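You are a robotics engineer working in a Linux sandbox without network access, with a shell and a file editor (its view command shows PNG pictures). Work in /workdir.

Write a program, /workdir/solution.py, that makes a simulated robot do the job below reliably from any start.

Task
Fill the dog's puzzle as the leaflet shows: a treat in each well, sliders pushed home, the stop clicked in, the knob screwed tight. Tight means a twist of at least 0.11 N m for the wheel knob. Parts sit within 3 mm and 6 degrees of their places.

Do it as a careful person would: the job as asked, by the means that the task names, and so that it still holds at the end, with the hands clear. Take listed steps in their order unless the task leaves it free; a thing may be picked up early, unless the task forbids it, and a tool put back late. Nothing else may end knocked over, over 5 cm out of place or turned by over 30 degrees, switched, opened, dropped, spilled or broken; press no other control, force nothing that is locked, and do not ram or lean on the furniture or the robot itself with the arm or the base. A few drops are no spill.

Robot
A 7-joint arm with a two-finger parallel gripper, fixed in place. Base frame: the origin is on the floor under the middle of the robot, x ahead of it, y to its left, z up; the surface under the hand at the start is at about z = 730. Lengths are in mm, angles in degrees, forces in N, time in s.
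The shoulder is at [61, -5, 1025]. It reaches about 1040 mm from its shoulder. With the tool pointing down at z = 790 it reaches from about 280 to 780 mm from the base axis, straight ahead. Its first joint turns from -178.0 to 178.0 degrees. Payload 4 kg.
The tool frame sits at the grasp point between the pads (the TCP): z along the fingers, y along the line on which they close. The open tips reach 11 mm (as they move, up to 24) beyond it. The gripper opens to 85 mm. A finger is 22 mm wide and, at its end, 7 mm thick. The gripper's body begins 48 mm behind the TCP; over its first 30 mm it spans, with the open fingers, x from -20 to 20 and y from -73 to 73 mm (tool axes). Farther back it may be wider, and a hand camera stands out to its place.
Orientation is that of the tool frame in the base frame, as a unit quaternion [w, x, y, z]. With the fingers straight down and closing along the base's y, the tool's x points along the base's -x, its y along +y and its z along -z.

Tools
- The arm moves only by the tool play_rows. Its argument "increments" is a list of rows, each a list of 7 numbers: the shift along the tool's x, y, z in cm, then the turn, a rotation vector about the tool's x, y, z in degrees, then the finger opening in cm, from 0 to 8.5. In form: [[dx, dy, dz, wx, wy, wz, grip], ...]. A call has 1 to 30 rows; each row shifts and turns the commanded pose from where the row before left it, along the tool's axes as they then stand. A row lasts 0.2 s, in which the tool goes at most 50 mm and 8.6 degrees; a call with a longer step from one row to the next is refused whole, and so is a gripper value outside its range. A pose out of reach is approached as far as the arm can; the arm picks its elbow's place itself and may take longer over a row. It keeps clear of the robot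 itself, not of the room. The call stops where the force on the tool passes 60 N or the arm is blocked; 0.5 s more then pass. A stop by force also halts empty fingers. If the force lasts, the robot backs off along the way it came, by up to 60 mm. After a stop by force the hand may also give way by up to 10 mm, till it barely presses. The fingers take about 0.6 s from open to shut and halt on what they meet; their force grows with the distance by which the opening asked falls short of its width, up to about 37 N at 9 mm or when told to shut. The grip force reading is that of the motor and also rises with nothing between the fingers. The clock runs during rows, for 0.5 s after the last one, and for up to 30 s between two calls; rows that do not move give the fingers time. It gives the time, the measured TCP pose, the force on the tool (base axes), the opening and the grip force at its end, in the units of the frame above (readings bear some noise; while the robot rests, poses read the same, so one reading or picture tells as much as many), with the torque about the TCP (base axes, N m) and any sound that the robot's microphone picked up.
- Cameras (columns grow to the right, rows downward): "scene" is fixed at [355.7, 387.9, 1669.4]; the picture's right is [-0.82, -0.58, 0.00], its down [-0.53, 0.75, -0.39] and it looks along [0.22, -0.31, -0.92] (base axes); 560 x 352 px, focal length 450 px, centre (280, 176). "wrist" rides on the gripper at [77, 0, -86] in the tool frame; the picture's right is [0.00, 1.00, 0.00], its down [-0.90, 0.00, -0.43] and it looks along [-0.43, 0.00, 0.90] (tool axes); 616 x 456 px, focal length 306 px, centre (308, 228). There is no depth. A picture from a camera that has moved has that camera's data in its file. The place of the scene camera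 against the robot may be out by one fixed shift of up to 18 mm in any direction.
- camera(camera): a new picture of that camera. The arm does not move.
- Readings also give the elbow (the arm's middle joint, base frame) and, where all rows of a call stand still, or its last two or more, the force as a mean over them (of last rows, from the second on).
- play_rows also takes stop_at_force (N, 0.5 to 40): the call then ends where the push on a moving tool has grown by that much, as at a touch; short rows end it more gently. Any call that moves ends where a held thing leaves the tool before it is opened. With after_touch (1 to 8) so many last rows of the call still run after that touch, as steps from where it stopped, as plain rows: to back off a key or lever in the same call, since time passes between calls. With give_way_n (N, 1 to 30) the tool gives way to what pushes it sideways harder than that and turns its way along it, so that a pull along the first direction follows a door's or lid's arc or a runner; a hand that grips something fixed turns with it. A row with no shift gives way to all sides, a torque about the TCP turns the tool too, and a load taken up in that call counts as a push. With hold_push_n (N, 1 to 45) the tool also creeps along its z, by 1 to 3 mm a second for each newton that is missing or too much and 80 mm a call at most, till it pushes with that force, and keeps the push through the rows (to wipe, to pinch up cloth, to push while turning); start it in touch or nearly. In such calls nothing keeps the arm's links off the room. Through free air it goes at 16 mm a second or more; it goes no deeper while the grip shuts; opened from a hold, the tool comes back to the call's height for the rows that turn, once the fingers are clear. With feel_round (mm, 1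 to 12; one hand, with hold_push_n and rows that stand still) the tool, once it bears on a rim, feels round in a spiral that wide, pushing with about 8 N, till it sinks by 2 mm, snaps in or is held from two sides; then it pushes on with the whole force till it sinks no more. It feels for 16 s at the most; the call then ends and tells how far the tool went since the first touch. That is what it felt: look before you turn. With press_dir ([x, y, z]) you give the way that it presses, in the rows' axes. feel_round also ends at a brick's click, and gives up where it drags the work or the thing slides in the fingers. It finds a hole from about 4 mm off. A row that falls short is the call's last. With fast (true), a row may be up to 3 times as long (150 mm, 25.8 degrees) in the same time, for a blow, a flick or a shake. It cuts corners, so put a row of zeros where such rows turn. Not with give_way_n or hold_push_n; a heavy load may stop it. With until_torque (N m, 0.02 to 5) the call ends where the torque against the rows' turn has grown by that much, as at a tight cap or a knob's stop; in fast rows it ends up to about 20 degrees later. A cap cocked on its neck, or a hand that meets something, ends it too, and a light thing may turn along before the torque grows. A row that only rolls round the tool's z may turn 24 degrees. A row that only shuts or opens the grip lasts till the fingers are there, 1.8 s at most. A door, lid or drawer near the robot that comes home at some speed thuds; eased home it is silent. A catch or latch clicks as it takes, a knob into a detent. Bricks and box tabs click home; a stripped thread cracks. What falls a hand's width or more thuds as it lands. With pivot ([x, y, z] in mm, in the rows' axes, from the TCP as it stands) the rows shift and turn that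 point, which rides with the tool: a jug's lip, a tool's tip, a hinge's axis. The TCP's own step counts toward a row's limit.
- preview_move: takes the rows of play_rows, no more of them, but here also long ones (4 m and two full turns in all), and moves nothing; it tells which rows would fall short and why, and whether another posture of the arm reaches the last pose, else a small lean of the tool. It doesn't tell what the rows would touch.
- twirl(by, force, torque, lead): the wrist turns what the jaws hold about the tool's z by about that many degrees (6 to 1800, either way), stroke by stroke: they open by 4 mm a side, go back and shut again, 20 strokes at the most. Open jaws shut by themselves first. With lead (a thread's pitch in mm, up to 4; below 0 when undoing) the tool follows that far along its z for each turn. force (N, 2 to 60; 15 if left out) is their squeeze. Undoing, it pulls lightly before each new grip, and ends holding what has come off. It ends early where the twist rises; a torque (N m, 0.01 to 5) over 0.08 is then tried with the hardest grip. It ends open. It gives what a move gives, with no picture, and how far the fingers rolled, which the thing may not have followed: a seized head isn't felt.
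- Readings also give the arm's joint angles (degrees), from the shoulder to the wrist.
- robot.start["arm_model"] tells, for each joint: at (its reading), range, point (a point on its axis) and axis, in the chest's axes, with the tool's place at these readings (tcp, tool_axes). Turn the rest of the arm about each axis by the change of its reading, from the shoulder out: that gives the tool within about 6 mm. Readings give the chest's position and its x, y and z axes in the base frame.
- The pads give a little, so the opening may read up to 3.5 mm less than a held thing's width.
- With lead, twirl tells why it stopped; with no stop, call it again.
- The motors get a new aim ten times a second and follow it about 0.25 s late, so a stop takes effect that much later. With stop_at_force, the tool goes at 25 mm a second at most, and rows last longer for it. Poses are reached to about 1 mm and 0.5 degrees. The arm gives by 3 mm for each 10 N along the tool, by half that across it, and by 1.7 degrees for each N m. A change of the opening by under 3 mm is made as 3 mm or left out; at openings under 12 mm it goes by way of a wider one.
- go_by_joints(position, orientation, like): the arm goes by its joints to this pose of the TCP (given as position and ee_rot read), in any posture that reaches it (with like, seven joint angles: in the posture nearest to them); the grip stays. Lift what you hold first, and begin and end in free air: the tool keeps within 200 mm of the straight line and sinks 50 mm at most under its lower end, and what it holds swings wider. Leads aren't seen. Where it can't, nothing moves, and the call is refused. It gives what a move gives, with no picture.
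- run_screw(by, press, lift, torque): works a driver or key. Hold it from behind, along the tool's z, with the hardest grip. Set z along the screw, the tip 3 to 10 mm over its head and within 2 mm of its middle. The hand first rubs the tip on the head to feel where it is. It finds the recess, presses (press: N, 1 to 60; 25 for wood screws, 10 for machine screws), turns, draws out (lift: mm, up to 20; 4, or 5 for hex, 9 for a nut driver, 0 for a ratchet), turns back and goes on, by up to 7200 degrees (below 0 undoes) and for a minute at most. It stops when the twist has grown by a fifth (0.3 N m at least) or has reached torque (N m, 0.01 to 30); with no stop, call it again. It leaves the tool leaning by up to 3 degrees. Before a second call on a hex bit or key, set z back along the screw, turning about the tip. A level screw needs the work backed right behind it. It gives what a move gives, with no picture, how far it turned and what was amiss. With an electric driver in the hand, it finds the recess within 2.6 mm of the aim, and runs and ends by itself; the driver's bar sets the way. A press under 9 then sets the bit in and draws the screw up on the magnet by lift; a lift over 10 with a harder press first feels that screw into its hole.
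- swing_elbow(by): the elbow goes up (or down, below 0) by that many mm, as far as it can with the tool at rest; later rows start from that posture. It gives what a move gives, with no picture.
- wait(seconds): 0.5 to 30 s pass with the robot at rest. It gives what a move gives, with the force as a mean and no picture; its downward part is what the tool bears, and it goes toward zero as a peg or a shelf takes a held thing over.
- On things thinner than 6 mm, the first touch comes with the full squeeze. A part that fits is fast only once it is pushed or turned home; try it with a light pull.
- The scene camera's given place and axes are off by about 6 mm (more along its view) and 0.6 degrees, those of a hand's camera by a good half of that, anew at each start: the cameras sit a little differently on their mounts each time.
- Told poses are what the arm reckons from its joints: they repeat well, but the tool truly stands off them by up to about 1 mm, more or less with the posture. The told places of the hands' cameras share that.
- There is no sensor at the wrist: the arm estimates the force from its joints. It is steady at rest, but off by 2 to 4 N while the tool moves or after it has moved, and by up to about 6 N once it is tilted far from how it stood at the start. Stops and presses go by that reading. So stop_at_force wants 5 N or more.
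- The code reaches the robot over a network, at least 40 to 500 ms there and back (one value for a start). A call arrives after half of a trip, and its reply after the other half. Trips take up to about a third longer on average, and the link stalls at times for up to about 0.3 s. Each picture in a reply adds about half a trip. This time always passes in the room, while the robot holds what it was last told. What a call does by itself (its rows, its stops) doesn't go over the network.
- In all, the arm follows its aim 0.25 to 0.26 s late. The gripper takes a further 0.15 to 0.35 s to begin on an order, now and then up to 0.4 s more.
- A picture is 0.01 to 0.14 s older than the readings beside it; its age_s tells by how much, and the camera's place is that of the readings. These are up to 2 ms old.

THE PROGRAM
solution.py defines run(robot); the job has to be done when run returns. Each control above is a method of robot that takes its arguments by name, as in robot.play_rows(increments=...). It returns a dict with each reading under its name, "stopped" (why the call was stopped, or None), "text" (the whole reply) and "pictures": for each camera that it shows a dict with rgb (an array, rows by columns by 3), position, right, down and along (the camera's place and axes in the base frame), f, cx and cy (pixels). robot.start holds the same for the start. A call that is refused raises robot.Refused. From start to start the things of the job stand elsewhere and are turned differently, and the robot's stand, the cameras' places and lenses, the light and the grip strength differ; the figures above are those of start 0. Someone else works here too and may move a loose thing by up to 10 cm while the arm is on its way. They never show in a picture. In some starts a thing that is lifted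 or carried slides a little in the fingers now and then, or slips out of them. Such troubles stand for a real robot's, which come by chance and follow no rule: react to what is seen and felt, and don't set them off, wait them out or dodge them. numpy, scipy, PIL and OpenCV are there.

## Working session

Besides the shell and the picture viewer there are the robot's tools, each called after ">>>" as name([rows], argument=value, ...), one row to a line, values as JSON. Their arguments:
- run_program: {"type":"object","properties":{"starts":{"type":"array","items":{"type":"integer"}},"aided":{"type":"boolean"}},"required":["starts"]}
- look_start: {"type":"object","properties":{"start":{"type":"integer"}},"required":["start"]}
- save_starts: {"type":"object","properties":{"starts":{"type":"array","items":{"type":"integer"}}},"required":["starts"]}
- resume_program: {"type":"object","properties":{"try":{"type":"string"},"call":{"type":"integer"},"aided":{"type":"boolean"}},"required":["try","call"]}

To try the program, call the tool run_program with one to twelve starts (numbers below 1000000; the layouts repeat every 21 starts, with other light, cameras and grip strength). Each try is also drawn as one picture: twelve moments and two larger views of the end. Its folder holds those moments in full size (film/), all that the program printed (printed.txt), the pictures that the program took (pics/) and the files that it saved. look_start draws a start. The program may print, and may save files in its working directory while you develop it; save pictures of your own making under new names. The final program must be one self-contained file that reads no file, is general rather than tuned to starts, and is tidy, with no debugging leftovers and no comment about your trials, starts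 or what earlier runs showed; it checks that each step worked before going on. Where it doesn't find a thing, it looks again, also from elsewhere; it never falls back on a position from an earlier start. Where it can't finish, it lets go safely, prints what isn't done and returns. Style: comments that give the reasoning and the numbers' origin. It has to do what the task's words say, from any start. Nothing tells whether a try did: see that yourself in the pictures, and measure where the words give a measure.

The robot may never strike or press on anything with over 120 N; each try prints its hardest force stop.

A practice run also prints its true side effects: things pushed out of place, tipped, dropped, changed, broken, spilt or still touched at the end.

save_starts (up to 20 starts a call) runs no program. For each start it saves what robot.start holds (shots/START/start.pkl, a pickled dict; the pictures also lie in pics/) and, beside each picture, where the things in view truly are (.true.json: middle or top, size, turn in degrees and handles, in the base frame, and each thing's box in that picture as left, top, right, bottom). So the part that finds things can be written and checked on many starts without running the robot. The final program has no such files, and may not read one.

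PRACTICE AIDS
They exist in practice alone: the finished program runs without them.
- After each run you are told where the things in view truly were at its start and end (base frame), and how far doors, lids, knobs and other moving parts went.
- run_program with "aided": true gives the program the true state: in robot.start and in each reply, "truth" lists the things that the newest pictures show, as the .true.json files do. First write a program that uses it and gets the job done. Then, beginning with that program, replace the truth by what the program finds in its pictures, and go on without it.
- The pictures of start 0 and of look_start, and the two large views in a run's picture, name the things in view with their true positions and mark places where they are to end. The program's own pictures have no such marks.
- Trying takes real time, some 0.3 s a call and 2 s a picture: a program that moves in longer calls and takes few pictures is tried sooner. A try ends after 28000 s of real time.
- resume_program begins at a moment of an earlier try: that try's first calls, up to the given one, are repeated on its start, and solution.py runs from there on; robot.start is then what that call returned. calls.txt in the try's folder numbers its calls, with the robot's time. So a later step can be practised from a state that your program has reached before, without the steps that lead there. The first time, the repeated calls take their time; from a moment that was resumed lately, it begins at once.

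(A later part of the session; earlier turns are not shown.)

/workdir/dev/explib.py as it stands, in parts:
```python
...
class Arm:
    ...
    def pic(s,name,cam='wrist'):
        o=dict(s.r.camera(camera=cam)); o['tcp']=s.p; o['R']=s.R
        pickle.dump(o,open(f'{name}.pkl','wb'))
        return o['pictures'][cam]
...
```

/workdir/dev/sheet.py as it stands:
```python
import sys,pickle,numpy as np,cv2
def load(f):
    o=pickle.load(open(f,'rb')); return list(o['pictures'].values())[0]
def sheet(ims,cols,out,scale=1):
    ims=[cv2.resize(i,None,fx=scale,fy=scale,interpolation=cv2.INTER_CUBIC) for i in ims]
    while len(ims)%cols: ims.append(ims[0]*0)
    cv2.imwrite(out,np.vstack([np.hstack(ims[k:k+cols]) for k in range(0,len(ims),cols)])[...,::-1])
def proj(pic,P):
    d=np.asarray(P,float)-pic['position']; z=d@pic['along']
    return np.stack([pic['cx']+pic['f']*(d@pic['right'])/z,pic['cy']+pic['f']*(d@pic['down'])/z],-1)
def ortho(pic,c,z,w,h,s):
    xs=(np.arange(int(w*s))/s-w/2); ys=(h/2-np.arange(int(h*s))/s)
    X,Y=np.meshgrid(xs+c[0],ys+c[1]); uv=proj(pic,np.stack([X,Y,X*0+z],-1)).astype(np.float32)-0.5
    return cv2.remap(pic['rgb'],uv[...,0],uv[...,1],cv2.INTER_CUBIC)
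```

View /workdir/v/a.png

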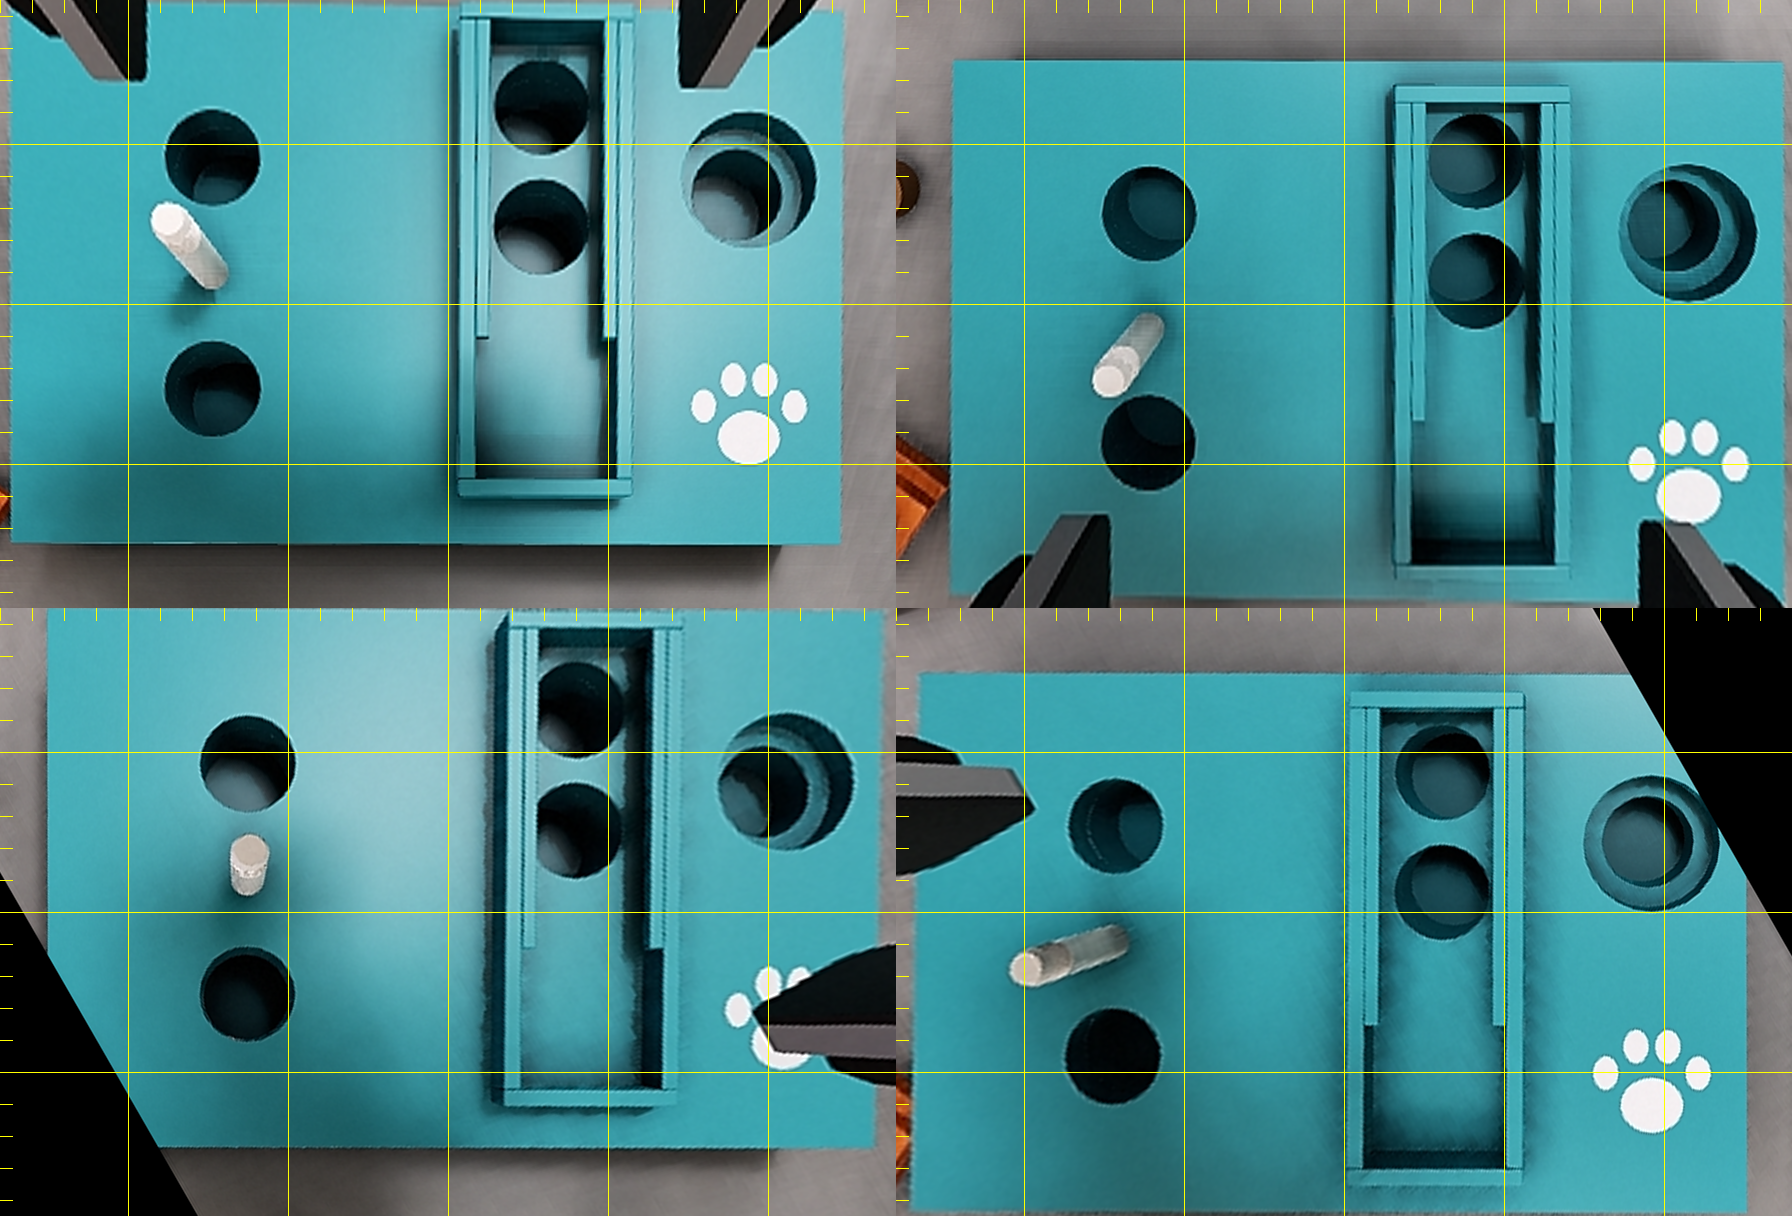

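```bash
cd /workdir; cat > dev/ba.py <<'EOF'
import sys; sys.path.insert(0,'dev')
from sheet import *
from scipy.spatial.transform import Rotation as Rot
from scipy.optimize import least_squares
d='runs/005_start3/'
pics=[load(d+f'm{i}.pkl') for i in range(18)]+[load(d+'side_post.pkl')]
G=dict(L=127,W=82,wx=-66,wy1=35.5,wy2=-35.5,wr=14.5,tx=35,ty1=51.5,ty2=14.5,px=98.6,py=29.5,pr=20.7,ax=98.6,ay=-49.5,aa=9.5,ab=8.3,bx=4.9,by=-32,cx=14.1,cy=-40,ta=3.8,tb=5.2)
def ell(x,y,a,b,n):
    t=np.arange(n)*2*np.pi/n; P=np.c_[x+a*np.cos(t),y+b*np.sin(t),0*t]; N=np.c_[-b*np.cos(t),-a*np.sin(t),0*t]
    return P,N/np.linalg.norm(N,axis=1)[:,None]
def model(g):
    o=[]
    for s in (1,-1):
        t=np.linspace(-.97,.97,40); o.append((np.c_[t*g['L'],0*t+s*g['W'],0*t],np.tile([0,s,0],(40,1))))
        t=np.linspace(-.95,.95,28); o.append((np.c_[0*t+s*g['L'],t*g['W'],0*t],np.tile([s,0,0],(28,1))))
    o+=[ell(g['wx'],g['wy1'],g['wr'],g['wr'],24),ell(g['wx'],g['wy2'],g['wr'],g['wr'],24),ell(g['tx'],g['ty1'],g['wr'],g['wr'],24),ell(g['tx'],g['ty2'],g['wr'],g['wr'],24),ell(g['px'],g['py'],g['pr'],g['pr'],32),ell(g['ax'],g['ay'],g['aa'],g['ab'],16)]
    for s in (1,-1): o+=[ell(g['ax']+s*g['bx'],g['by'],g['ta'],g['tb'],8),ell(g['ax']+s*g['cx'],g['cy'],g['ta'],g['tb'],8)]
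    return np.vstack([a for a,b in o]),np.vstack([b for a,b in o])
keys=list(G)
def pr(pic,cal,P,dv=np.zeros(6),intr=(0,0)):
    C=np.c_[pic['right'],pic['down'],pic['along']]
    p=pic['position']+C@cal[:3]+dv[:3]; C=Rot.from_rotvec(dv[3:]/1000).as_matrix()@C@Rot.from_rotvec(cal[3:]/1000).as_matrix()
    q=(P-p)@C; n=q[:,:2]/q[:,2:]; n=n*(1+intr[1]/1000*(n**2).sum(1,keepdims=True))
    return n*(pic['f']+intr[0])+[pic['cx']-.5,pic['cy']-.5]
def world(P,b): return P@Rot.from_euler('z',b[3],degrees=True).as_matrix().T+b[:3]
def search(F,uv,n,r):
    s=np.arange(-r-1,r+1.01,.5); q=(uv[:,None]+s[None,:,None]*n[:,None]).astype(np.float32)
    v=cv2.remap(F,q[...,0],q[...,1],cv2.INTER_LINEAR,borderValue=np.nan)
    g=v[:,:-2]-v[:,2:]; ok=np.isfinite(g).all(1); g=np.nan_to_num(g); s=s[1:-1]
    i=np.argmax(g[:,1:-1],1)+1; k=np.arange(len(g)); a,b,c=g[k,i-1],g[k,i],g[k,i+1]
    ok&=(b>8)&(b>=a)&(b>=c); off=s[i]+.25*(a-c)/np.minimum(a-2*b+c,-1e-6)
    return uv+off[:,None]*n,ok
Fs=[]
for p in pics:
    im=p['rgb'].astype(np.float32); F=cv2.GaussianBlur((im[...,1]+im[...,2])/2-im[...,0],(0,0),.7); Fs.append(F)
nv=len(pics)
def unpack(x): return x[:6],x[6:10],x[10:12],dict(zip(keys,x[12:12+len(keys)])),x[12+len(keys):].reshape(nv,6)
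x=np.r_[np.zeros(6),545,-23,758,0,0,0,[G[k] for k in keys],np.zeros(6*nv)].astype(float)
for r,nf in [(14,10),(8,10),(4,12+len(keys)),(2,len(x)),(2,len(x))]:
    cal,b,intr,g,dv=unpack(x); P,N=model(g); obs=[]
    for p,F,v in zip(pics,Fs,dv):
        uv=pr(p,cal,world(P,b),v,intr); T=np.cross(N,[0,0,1]); t=pr(p,cal,world(P+T*.1,b),v,intr)-uv; n=np.c_[t[:,1],-t[:,0]]; n/=np.linalg.norm(n,axis=1)[:,None]
        n*=np.sign(((pr(p,cal,world(P+N*.1,b),v,intr)-uv)*n).sum(1))[:,None]
        m,ok=search(F,uv,n,r); obs.append((m[ok],n[ok],ok))
    def res(y):
        cal,b,intr,g,dv=unpack(np.r_[y,x[nf:]]); P=world(model(g)[0],b)
        e=[((pr(p,cal,P[ok],v,intr)-m)*n).sum(1) for p,v,(m,n,ok) in zip(pics,dv,obs)]
        return np.concatenate(e+[(dv/[.3,.3,.3,1,1,1]).ravel()*.5])
    s=least_squares(res,x[:nf],loss='cauchy',f_scale=max(.3,r/6),max_nfev=12); x[:nf]=s.x
    cal,b,intr,g,dv=unpack(x); print(r,'med',np.median(abs(s.fun)).round(3),'cal',cal.round(2),'board',b.round(2),'intr',intr.round(2))
print({k:round(float(v),2) for k,v in g.items()}); print(dv.round(2))
pickle.dump((cal,b,intr,g,dv),open('dev/ba3.pkl','wb'))
EOF
python3 dev/ba.py
```

```text
14 med 0.633 cal [ -3.43  -3.65  -3.9    7.72 -11.3   -8.16] board [ 5.4506e+02 -2.2340e+01  7.5950e+02  9.0000e-02] intr [0. 0.]
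8 med 0.316 cal [-3.95 -4.61 -3.87  5.12 -9.45 -8.18] board [ 5.4497e+02 -2.2300e+01  7.5936e+02  1.4000e-01] intr [0. 0.]
4 med 0.198 cal [-3.92 -4.6  -3.63  4.98 -9.6  -7.99] board [ 5.4518e+02 -2.2380e+01  7.5945e+02  5.0000e-02] intr [-0.58 -0.3 ]
2 med 0.126 cal [-3.95 -4.39 -3.68  5.76 -9.32 -9.7 ] board [ 5.4519e+02 -2.2400e+01  7.5947e+02  1.5000e-01] intr [-1.2   0.23]
2 med 0.115 cal [-3.94 -4.28 -3.95  5.74 -9.38 -9.7 ] board [ 5.4520e+02 -2.2400e+01  7.5974e+02  1.5000e-01] intr [-1.15  0.08]
{'L': 127.39, 'W': 82.25, 'wx': -66.24, 'wy1': 35.09, 'wy2': -35.16, 'wr': 14.51, 'tx': 34.14, 'ty1': 51.7, 'ty2': 15.06, 'px': 98.36, 'py': 30.09, 'pr': 20.74, 'ax': 98.5, 'ay': -49.51, 'aa': 9.52, 'ab': 8.32, 'bx': 4.89, 'by': -31.73, 'cx': 14.07, 'cy': -39.77, 'ta': 3.8, 'tb': 5.02}
[[ 0.05  0.04  0.01  0.37 -0.68  0.05]
 [-0.14 -0.12 -0.05  0.21 -0.13  0.29]
 [ 0.03 -0.    0.02  1.06 -0.32 -0.1 ]
 [ 0.08  0.12 -0.11  0.03 -0.15 -0.17]
 [-0.05  0.07  0.07  0.14  0.04 -0.42]
 [-0.05 -0.25 -0.28 -0.31 -0.31 -0.35]
 [-0.   -0.11 -0.08 -0.17  0.01 -0.27]
 [-0.24 -0.01 -0.18 -0.12 -0.34  0.04]
 [ 0.05 -0.03  0.09  1.22 -0.6   0.01]
 [-0.04 -0.03  0.01 -0.27  0.03  0.09]
 [-0.02  0.15  0.07 -0.13 -0.57  0.39]
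 [ 0.03  0.14 -0.02 -0.19 -0.27  0.7 ]
 [ 0.1  -0.   -0.03 -0.02 -0.13  0.26]
 [ 0.09 -0.25 -0.02  0.26  0.02  0.  ]
 [ 0.02  0.17 -0.03  0.58 -0.02 -0.07]
 [ 0.2  -0.03  0.06 -0.15 -0.76 -0.01]
 [-0.21 -0.09  0.15 -0.24 -0.02 -0.02]
 [ 0.    0.01 -0.01 -0.24 -0.02  0.11]
 [-0.06  0.07  0.33  0.29  0.05 -1.01]]
```

```bash
cd /workdir; cat >> dev/sheet.py <<'EOF'
def fix(pic,cal):
    from scipy.spatial.transform import Rotation as Rot
    C=np.c_[pic['right'],pic['down'],pic['along']]; q=dict(pic); q['position']=pic['position']+C@cal[:3]
    C=C@Rot.from_rotvec(np.array(cal[3:])/1000).as_matrix(); q['right'],q['down'],q['along']=C.T; return q
EOF
python3 -c "
import sys; sys.path.insert(0,'dev')
from sheet import *
d='runs/005_start3/'
cal,b,intr,g,dv=pickle.load(open('dev/ba3.pkl','rb'))
ims=[]
for i in [2,5,11,14]:
    p=fix(load(d+f'm{i}.pkl'),cal); p['f']+=intr[0]
    s=7
    im=ortho(p,(b[0]+34.1,b[1]+0.1),771.7,64,164,s).copy()
    im=(255*(im/255.)**.7).astype(np.uint8)
    for x in range(-30,31,5): cv2.line(im,(int((x+32)*s),0),(int((x+32)*s),25 if x%10==0 else 12),(255,255,0),1)
    for y in range(-80,81,5): cv2.line(im,(0,int((82-y)*s)),(25 if y%10==0 else 12,int((82-y)*s)),(255,255,0),1)
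    ims.append(im)
sheet(ims,4,'v/a.png')
"
```

```text
(no output)
```

View /workdir/v/a.png

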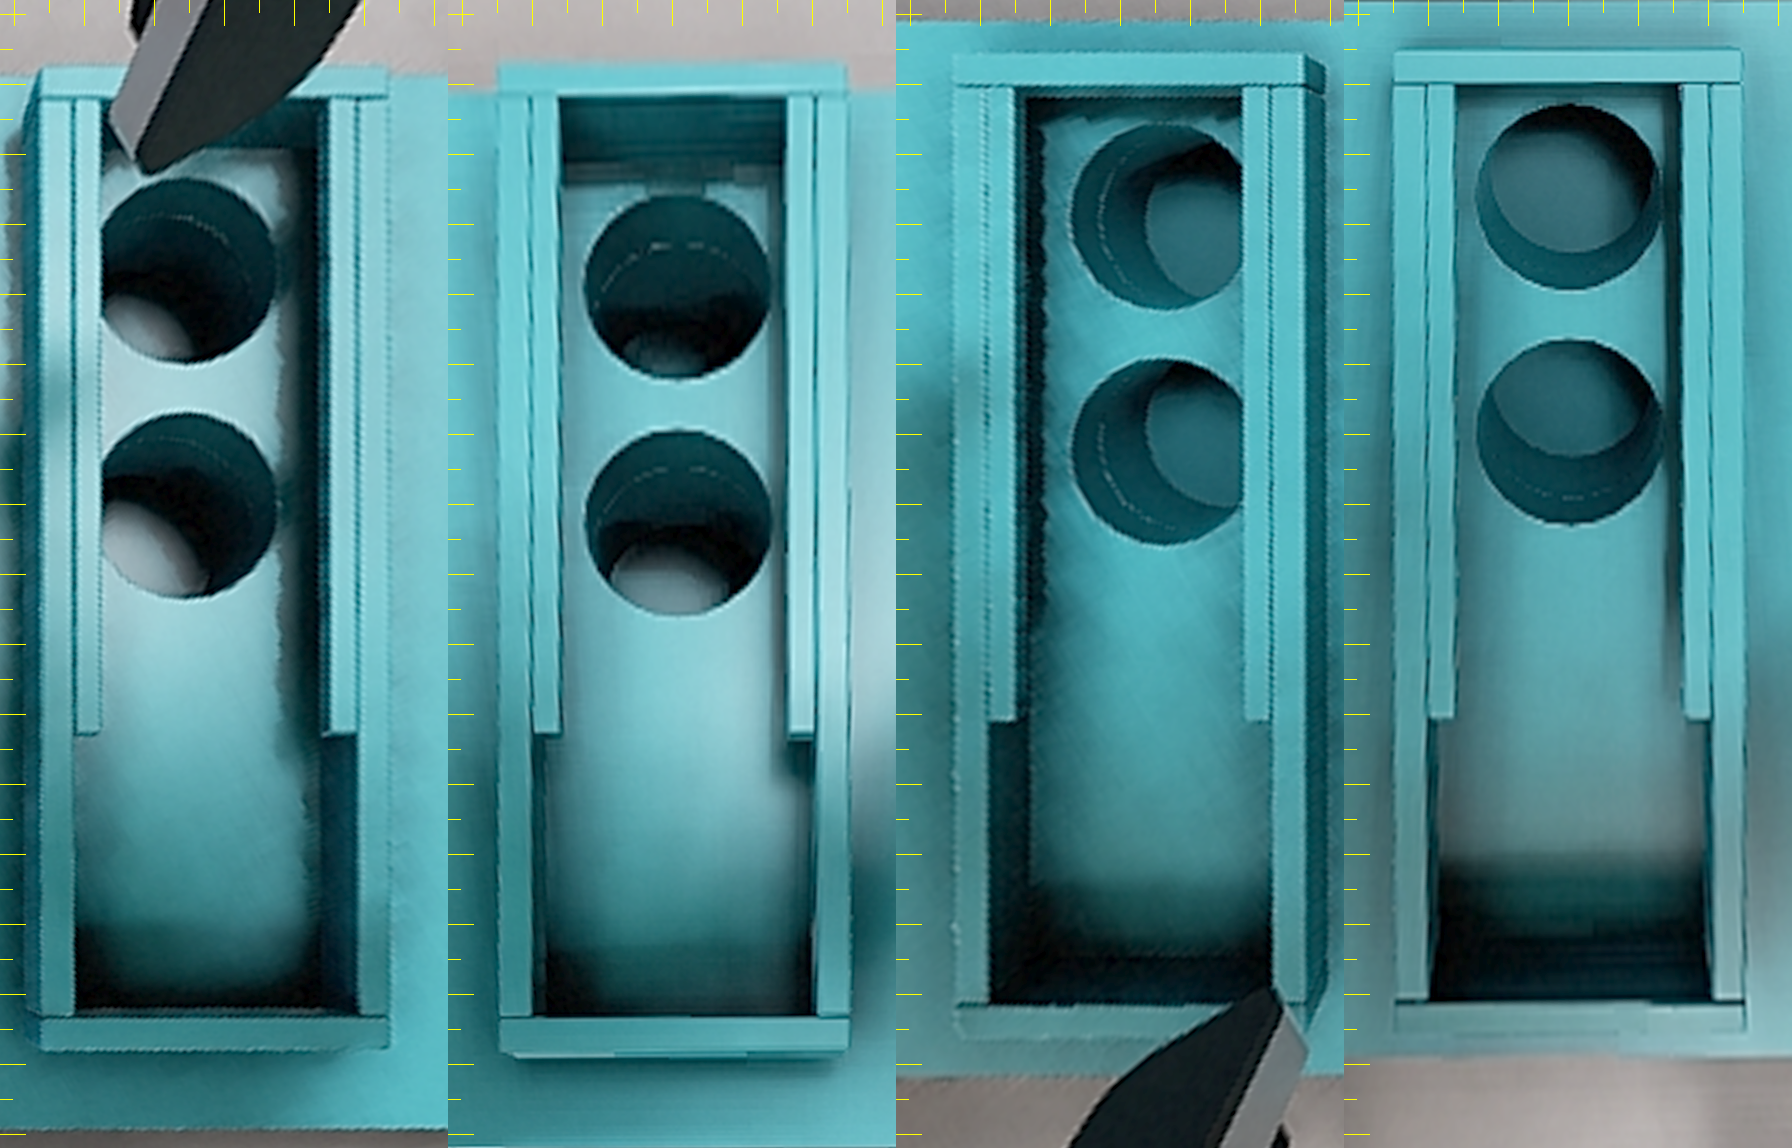

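```bash
cd /workdir; cat > dev/parts.py <<'EOF'
import sys; sys.path.insert(0,'dev')
from sheet import *
from scipy.spatial.transform import Rotation as Rot
cal,b,intr,g,dv=pickle.load(open('dev/ba3.pkl','rb'))
def P(run,n):
    p=fix(load(f'runs/{run}_start3/{n}.pkl'),cal); p['f']+=intr[0]; return p
def plane(pic,o,u,v,w,h,s):
    A,B=np.meshgrid(np.arange(int(w*s))/s-w/2,h-5-np.arange(int(h*s))/s)
    uv=proj(pic,np.array(o)+A[...,None]*np.array(u)+B[...,None]*np.array(v)).astype(np.float32)-.5
    return cv2.remap(pic['rgb'],uv[...,0],uv[...,1],cv2.INTER_CUBIC)
def draw(pic,c,rings=(),boxes=(),yaw=0,half=60,s=5):
    c=np.array(c,float); m=proj(pic,c+[0,0,15]); x0,y0=(m-half).astype(int)
    im=cv2.warpAffine(pic['rgb'],np.array([[s,0,-x0*s+(s-1)/2],[0,s,-y0*s+(s-1)/2]],float),(2*half*s,2*half*s),flags=cv2.INTER_CUBIC)
    im=(255*(im/255.)**.7).astype(np.uint8); R=Rot.from_euler('z',yaw,degrees=True).as_matrix()
    def dots(Q):
        for u in (proj(pic,Q@R.T+c)-[x0,y0])*s-.5: cv2.circle(im,tuple(np.round(u).astype(int)),1,(0,255,0),-1)
    t=np.arange(48)*np.pi/24
    for r in rings: dots(np.c_[r[0]*np.cos(t)+(r[2] if len(r)>2 else 0),r[0]*np.sin(t),0*t+r[1]])
    for a,bb,z in boxes:
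        k=np.linspace(-1,1,12)
        for sg in (1,-1): dots(np.c_[a*k,0*k+sg*bb,0*k+z]); dots(np.c_[0*k+sg*a,bb*k,0*k+z])
    return im
if __name__=='__main__':
    z=729.7; o=np.array([.2,.5,0])
    stop=[(20,0),(20,10.5),(18.5,12),(12.5,12),(12.5,26.5),(11,28)]
    peg=[(20,0),(20,11),(12,19),(12,38),(14.5,42),(13,46)]
    knob=[(15.5,0),(16,15),(14,18)]
    sl=[(20,18,0),(20,18,5),(16,18,11),(6,14,11),(6,14,28)]
    ims=[draw(P('004','stop'),o+[502,-187,z],stop),draw(P('005','side_stop'),o+[502,-187,z],stop),
     draw(P('004','peg'),o+[619,-196,z],peg),draw(P('005','side_peg'),o+[619,-196,z],peg),
     draw(P('004','slider'),o+[383,109,z],(),sl,-164+90),draw(P('005','side_slider2'),o+[375,-95,z],(),sl,-125)]
    sheet(ims,3,'v/a.png')
EOF
python3 dev/parts.py
```

```text
(no output)
```

View /workdir/v/a.png

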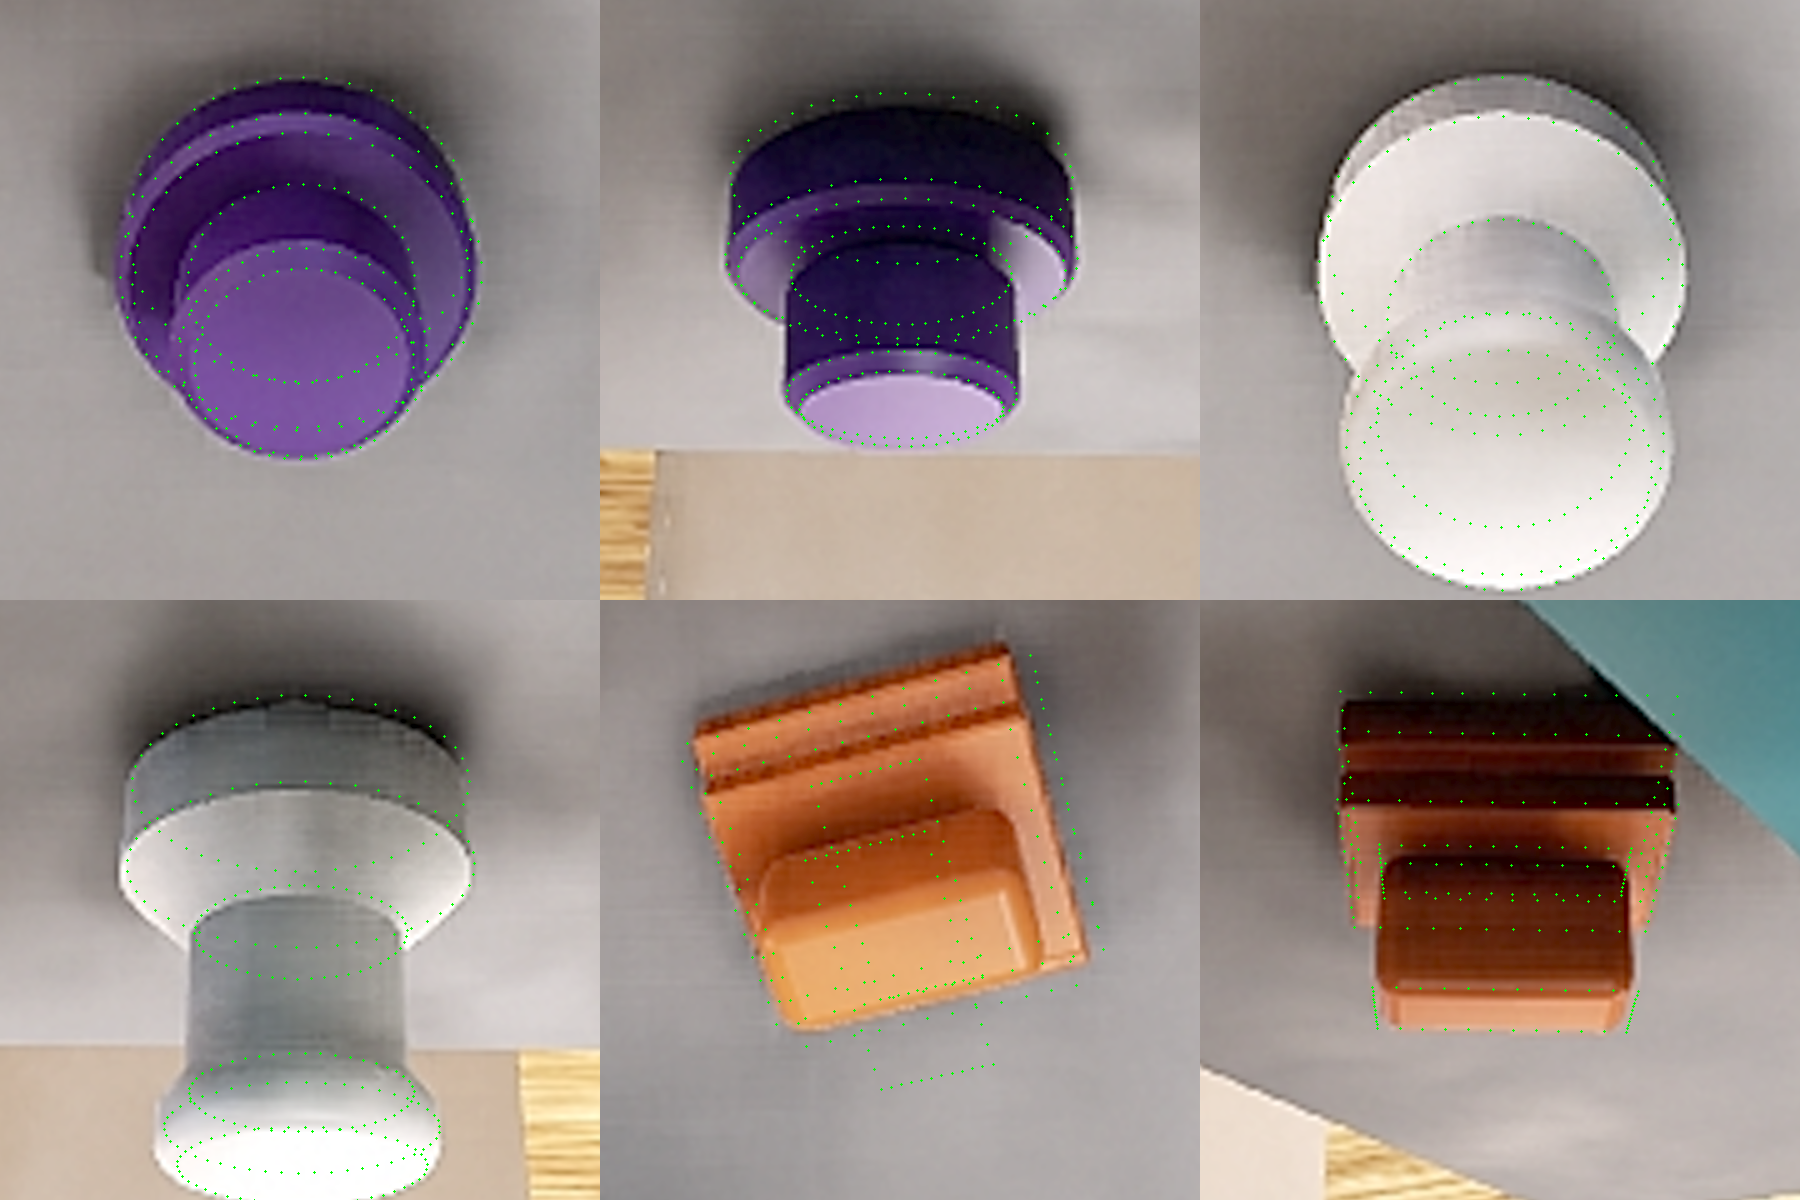

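```bash
cd /workdir; python3 - <<'EOF'
import sys; sys.path.insert(0,'dev')
from sheet import *
import json
from parts import *
# colour statistics of the parts in the saved wrist pictures
rows={}
for i in range(20):
    d=pickle.load(open(f'shots/{i}/start.pkl','rb')); p=d['pictures']['wrist']
    im=p['rgb'].astype(np.float32); mx=im.max(2); mn=im.min(2)
    g=(mx-mn<.28*mx)&(mx>70)&(mx<235); w=np.median(im[g]/im[g].mean(1,keepdims=True),0); lum=np.median(im[g].mean(1))
    hsv=cv2.cvtColor(im/w/255,cv2.COLOR_RGB2HSV)
    from scipy.spatial.transform import Rotation as Rot
    q=d['ee_rot']; R=Rot.from_quat([*q[1:],q[0]]).as_matrix()
    s=f"{i} wb {w.round(2)} lum {lum:.0f} mount {(R.T@(p['position']-d['position'])).round(1)} {(R.T@p['along']).round(3)}"
    if i<6: print(s)
    for t in json.load(open(f'shots/{i}/pics/000_wrist.true.json'))['things']:
        if 'box' not in t: continue
        l,tp,r,b=t['box']
        if l<=0 or tp<=0 or r>=616 or b>=275: continue
        c=hsv[tp:b,l:r].reshape(-1,3); n=t['name'].split()[-1]
        if n=='peg': rows.setdefault(n,[]).append([np.percentile(c[:,2],85)*255/lum,np.percentile(c[:,2],85)*255,np.median(c[c[:,2]>np.percentile(c[:,2],70),1])]); continue
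        c=c[(c[:,1]>.3)&(c[:,2]>.15)]
        if len(c)<10: continue
        h=(c[:,0]+30)%360-30
        rows.setdefault(n,[]).append([*np.percentile(h,[10,50,90]),np.median(c[:,1]),np.median(c[:,2])])
np.set_printoptions(suppress=True,precision=2)
for n,r in rows.items():
    r=np.array(r); print(n,len(r),'min',r.min(0),'med',np.median(r,0),'max',r.max(0))
z=729.7; o=np.array([.2,.5,0])
knob=[(15.5,0),(16,15),(14,18)]; tr=[(10.2,0),(10.2,10.5),(8.7,12)]
wh=[(53,0),(53,4),(15,4),(15,22),(5.75,22),(14.5,4,35)]
ims=[draw(P('004','knob'),o+[668,150,z],knob,half=50,s=6),draw(P('004','treat'),o+[378,13,z],tr,half=30,s=10),draw(P('004','wheel'),o+[442,327,z],wh,yaw=3,half=150,s=2)]
sheet(ims,3,'v/a.png')
EOF
```

```text
0 wb [1.   0.99 1.01] lum 148 mount [ 76.9  -0.3 -86.4] [-0.429  0.     0.903]
1 wb [1.01 1.   0.99] lum 160 mount [ 76.8  -0.1 -86. ] [-0.43   0.002  0.903]
2 wb [0.98 0.99 1.03] lum 169 mount [ 76.    0.1 -84.5] [-0.43  -0.     0.903]
3 wb [1.03 0.99 0.98] lum 149 mount [ 76.6  -0.1 -86.2] [-0.428 -0.     0.904]
4 wb [1.11 0.97 0.92] lum 165 mount [ 77.  -0. -86.] [-0.432  0.     0.902]
5 wb [1.05 0.99 0.96] lum 150 mount [ 76.8   0.3 -86.1] [-0.431 -0.001  0.902]
treat 55 min [ 8.48 22.47 24.72  0.51  0.45] med [14.08 24.56 26.96  0.56  0.57] max [19.06 29.15 32.16  0.61  0.87]
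slider 17 min [14.31 18.84 26.28  0.49  0.68] med [16.76 20.46 30.04  0.71  0.75] max [18.38 22.94 36.59  0.76  0.86]
peg 12 min [  1.47 217.26   0.02] med [  1.55 245.18   0.03] max [  1.66 267.5    0.11]
knob 12 min [-4.08 -2.2   0.57  0.35  0.74] med [-0.86  0.32  1.55  0.55  0.84] max [0.23 1.63 2.32 0.75 0.93]
stop 13 min [258.15 262.38 265.77   0.45   0.36] med [260.43 264.76 268.22   0.61   0.41] max [263.51 265.94 269.08   0.65   0.57]
wheel 1 min [45.03 53.3  55.55  0.52  0.89] med [45.03 53.3  55.55  0.52  0.89] max [45.03 53.3  55.55  0.52  0.89]
board 2 min [184.36 185.23 189.7    0.45   0.71] med [184.36 185.44 189.8    0.45   0.78] max [184.37 185.64 189.9    0.45   0.86]
valve 4 min [30.34 32.91 36.53  0.34  0.5 ] med [30.63 33.07 36.9   0.38  0.54] max [31.24 36.72 38.29  0.4   0.71]
bulb 1 min [36.3  39.25 44.36  0.4   0.66] med [36.3  39.25 44.36  0.4   0.66] max [36.3  39.25 44.36  0.4   0.66]
```

View /workdir/v/a.png

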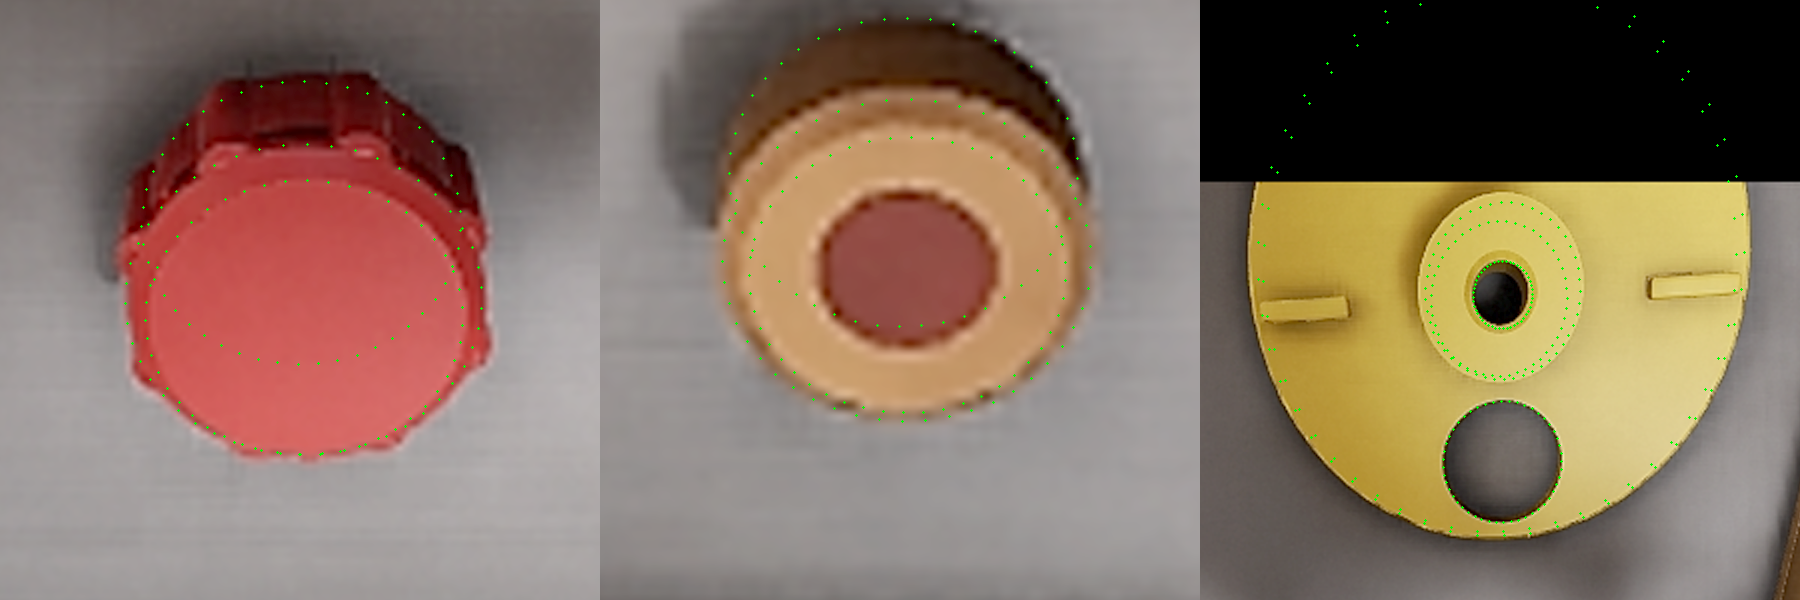

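```bash
cd /workdir; python3 - <<'EOF'
import pickle,numpy as np
from scipy.spatial.transform import Rotation as Rot
M=[]
for i in range(18):
    o=pickle.load(open(f'runs/005_start3/m{i}.pkl','rb')); p=o['pictures']['wrist']
    M.append(o['R'].T@(p['position']-o['tcp']))
print(np.mean(M,0),np.std(M,0),np.ptp(M,axis=0))
for i in range(20):
    d=pickle.load(open(f'shots/{i}/start.pkl','rb')); p=d['pictures']['wrist']
    q=d['ee_rot']; R=Rot.from_quat([*q[1:],q[0]]).as_matrix()
    print(i,(R.T@(p['position']-d['position'])).round(1),end='; ')
m=d['arm_model']; pt=np.array(m['point']); ax=np.array(m['axis']); print(np.linalg.norm(np.diff(np.vstack([pt,m['tcp']]),axis=0),axis=1), np.linalg.norm(pt[3]-pt[1]),np.linalg.norm(pt[5]-pt[3]),np.linalg.norm(m['tcp']-pt[5]),pt[:2])
EOF
python3 -c "
import cv2,glob,numpy as np,sys
sys.path.insert(0,'/workdir/dev')
from sheet import *
d='/workdir/runs/005_start3/'
f=sorted(glob.glob(d+'film/*'))
print(f, cv2.imread(f[0]).shape)
sheet([(255*(load(d+f'g{i}.pkl')['rgb'][230:,108:508]/255.)**.45).astype(np.uint8) for i in [40,30,20,0]],2,'/workdir/v/a.png',1.7)
"
```

```text
[ 7.67620135e+01  8.21120112e-02 -8.61799638e+01] [0.37283136 0.30455733 0.36095636] [1.29456299 1.4377528  1.2601492 ]
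0 [ 76.9  -0.3 -86.4]; 1 [ 76.8  -0.1 -86. ]; 2 [ 76.    0.1 -84.5]; 3 [ 76.6  -0.1 -86.2]; 4 [ 77.  -0. -86.]; 5 [ 76.8   0.3 -86.1]; 6 [ 77.4  -0.3 -86.2]; 7 [ 77.2  -0.4 -86.2]; 8 [ 77.2   0.3 -86.1]; 9 [ 76.7  -0.2 -86.2]; 10 [ 76.8   0.1 -86.3]; 11 [ 76.8   0.1 -86. ]; 12 [ 76.8   0.3 -86.3]; 13 [ 76.8  -0.2 -86.2]; 14 [ 76.8   0.3 -86.2]; 15 [ 76.8   0.2 -86.2]; 16 [ 76.9  -0.4 -86.5]; 17 [ 77.   -0.2 -86.3]; 18 [ 76.5  -0.1 -86.2]; 19 [ 76.9  -0.4 -86.1]; [128.51400702 210.51284996 210.46961776 208.5664882  105.91411615
 167.40011947 142.10007037] 420.7927043093784 314.45269914567433 309.50016155084637 [[  60.     0.  -128.4]
 [  62.5   -4.8    0. ]]
['/workdir/runs/005_start3/film/00_0s.png', '/workdir/runs/005_start3/film/01_13s.png', '/workdir/runs/005_start3/film/02_34s.png', '/workdir/runs/005_start3/film/03_47s.png', '/workdir/runs/005_start3/film/04_62s.png', '/workdir/runs/005_start3/film/05_73s.png', '/workdir/runs/005_start3/film/06_89s.png', '/workdir/runs/005_start3/film/07_102s.png', '/workdir/runs/005_start3/film/08_115s.png', '/workdir/runs/005_start3/film/09_134s.png', '/workdir/runs/005_start3/film/10_168s.png', '/workdir/runs/005_start3/film/11_195s.png'] (400, 640, 3)
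```

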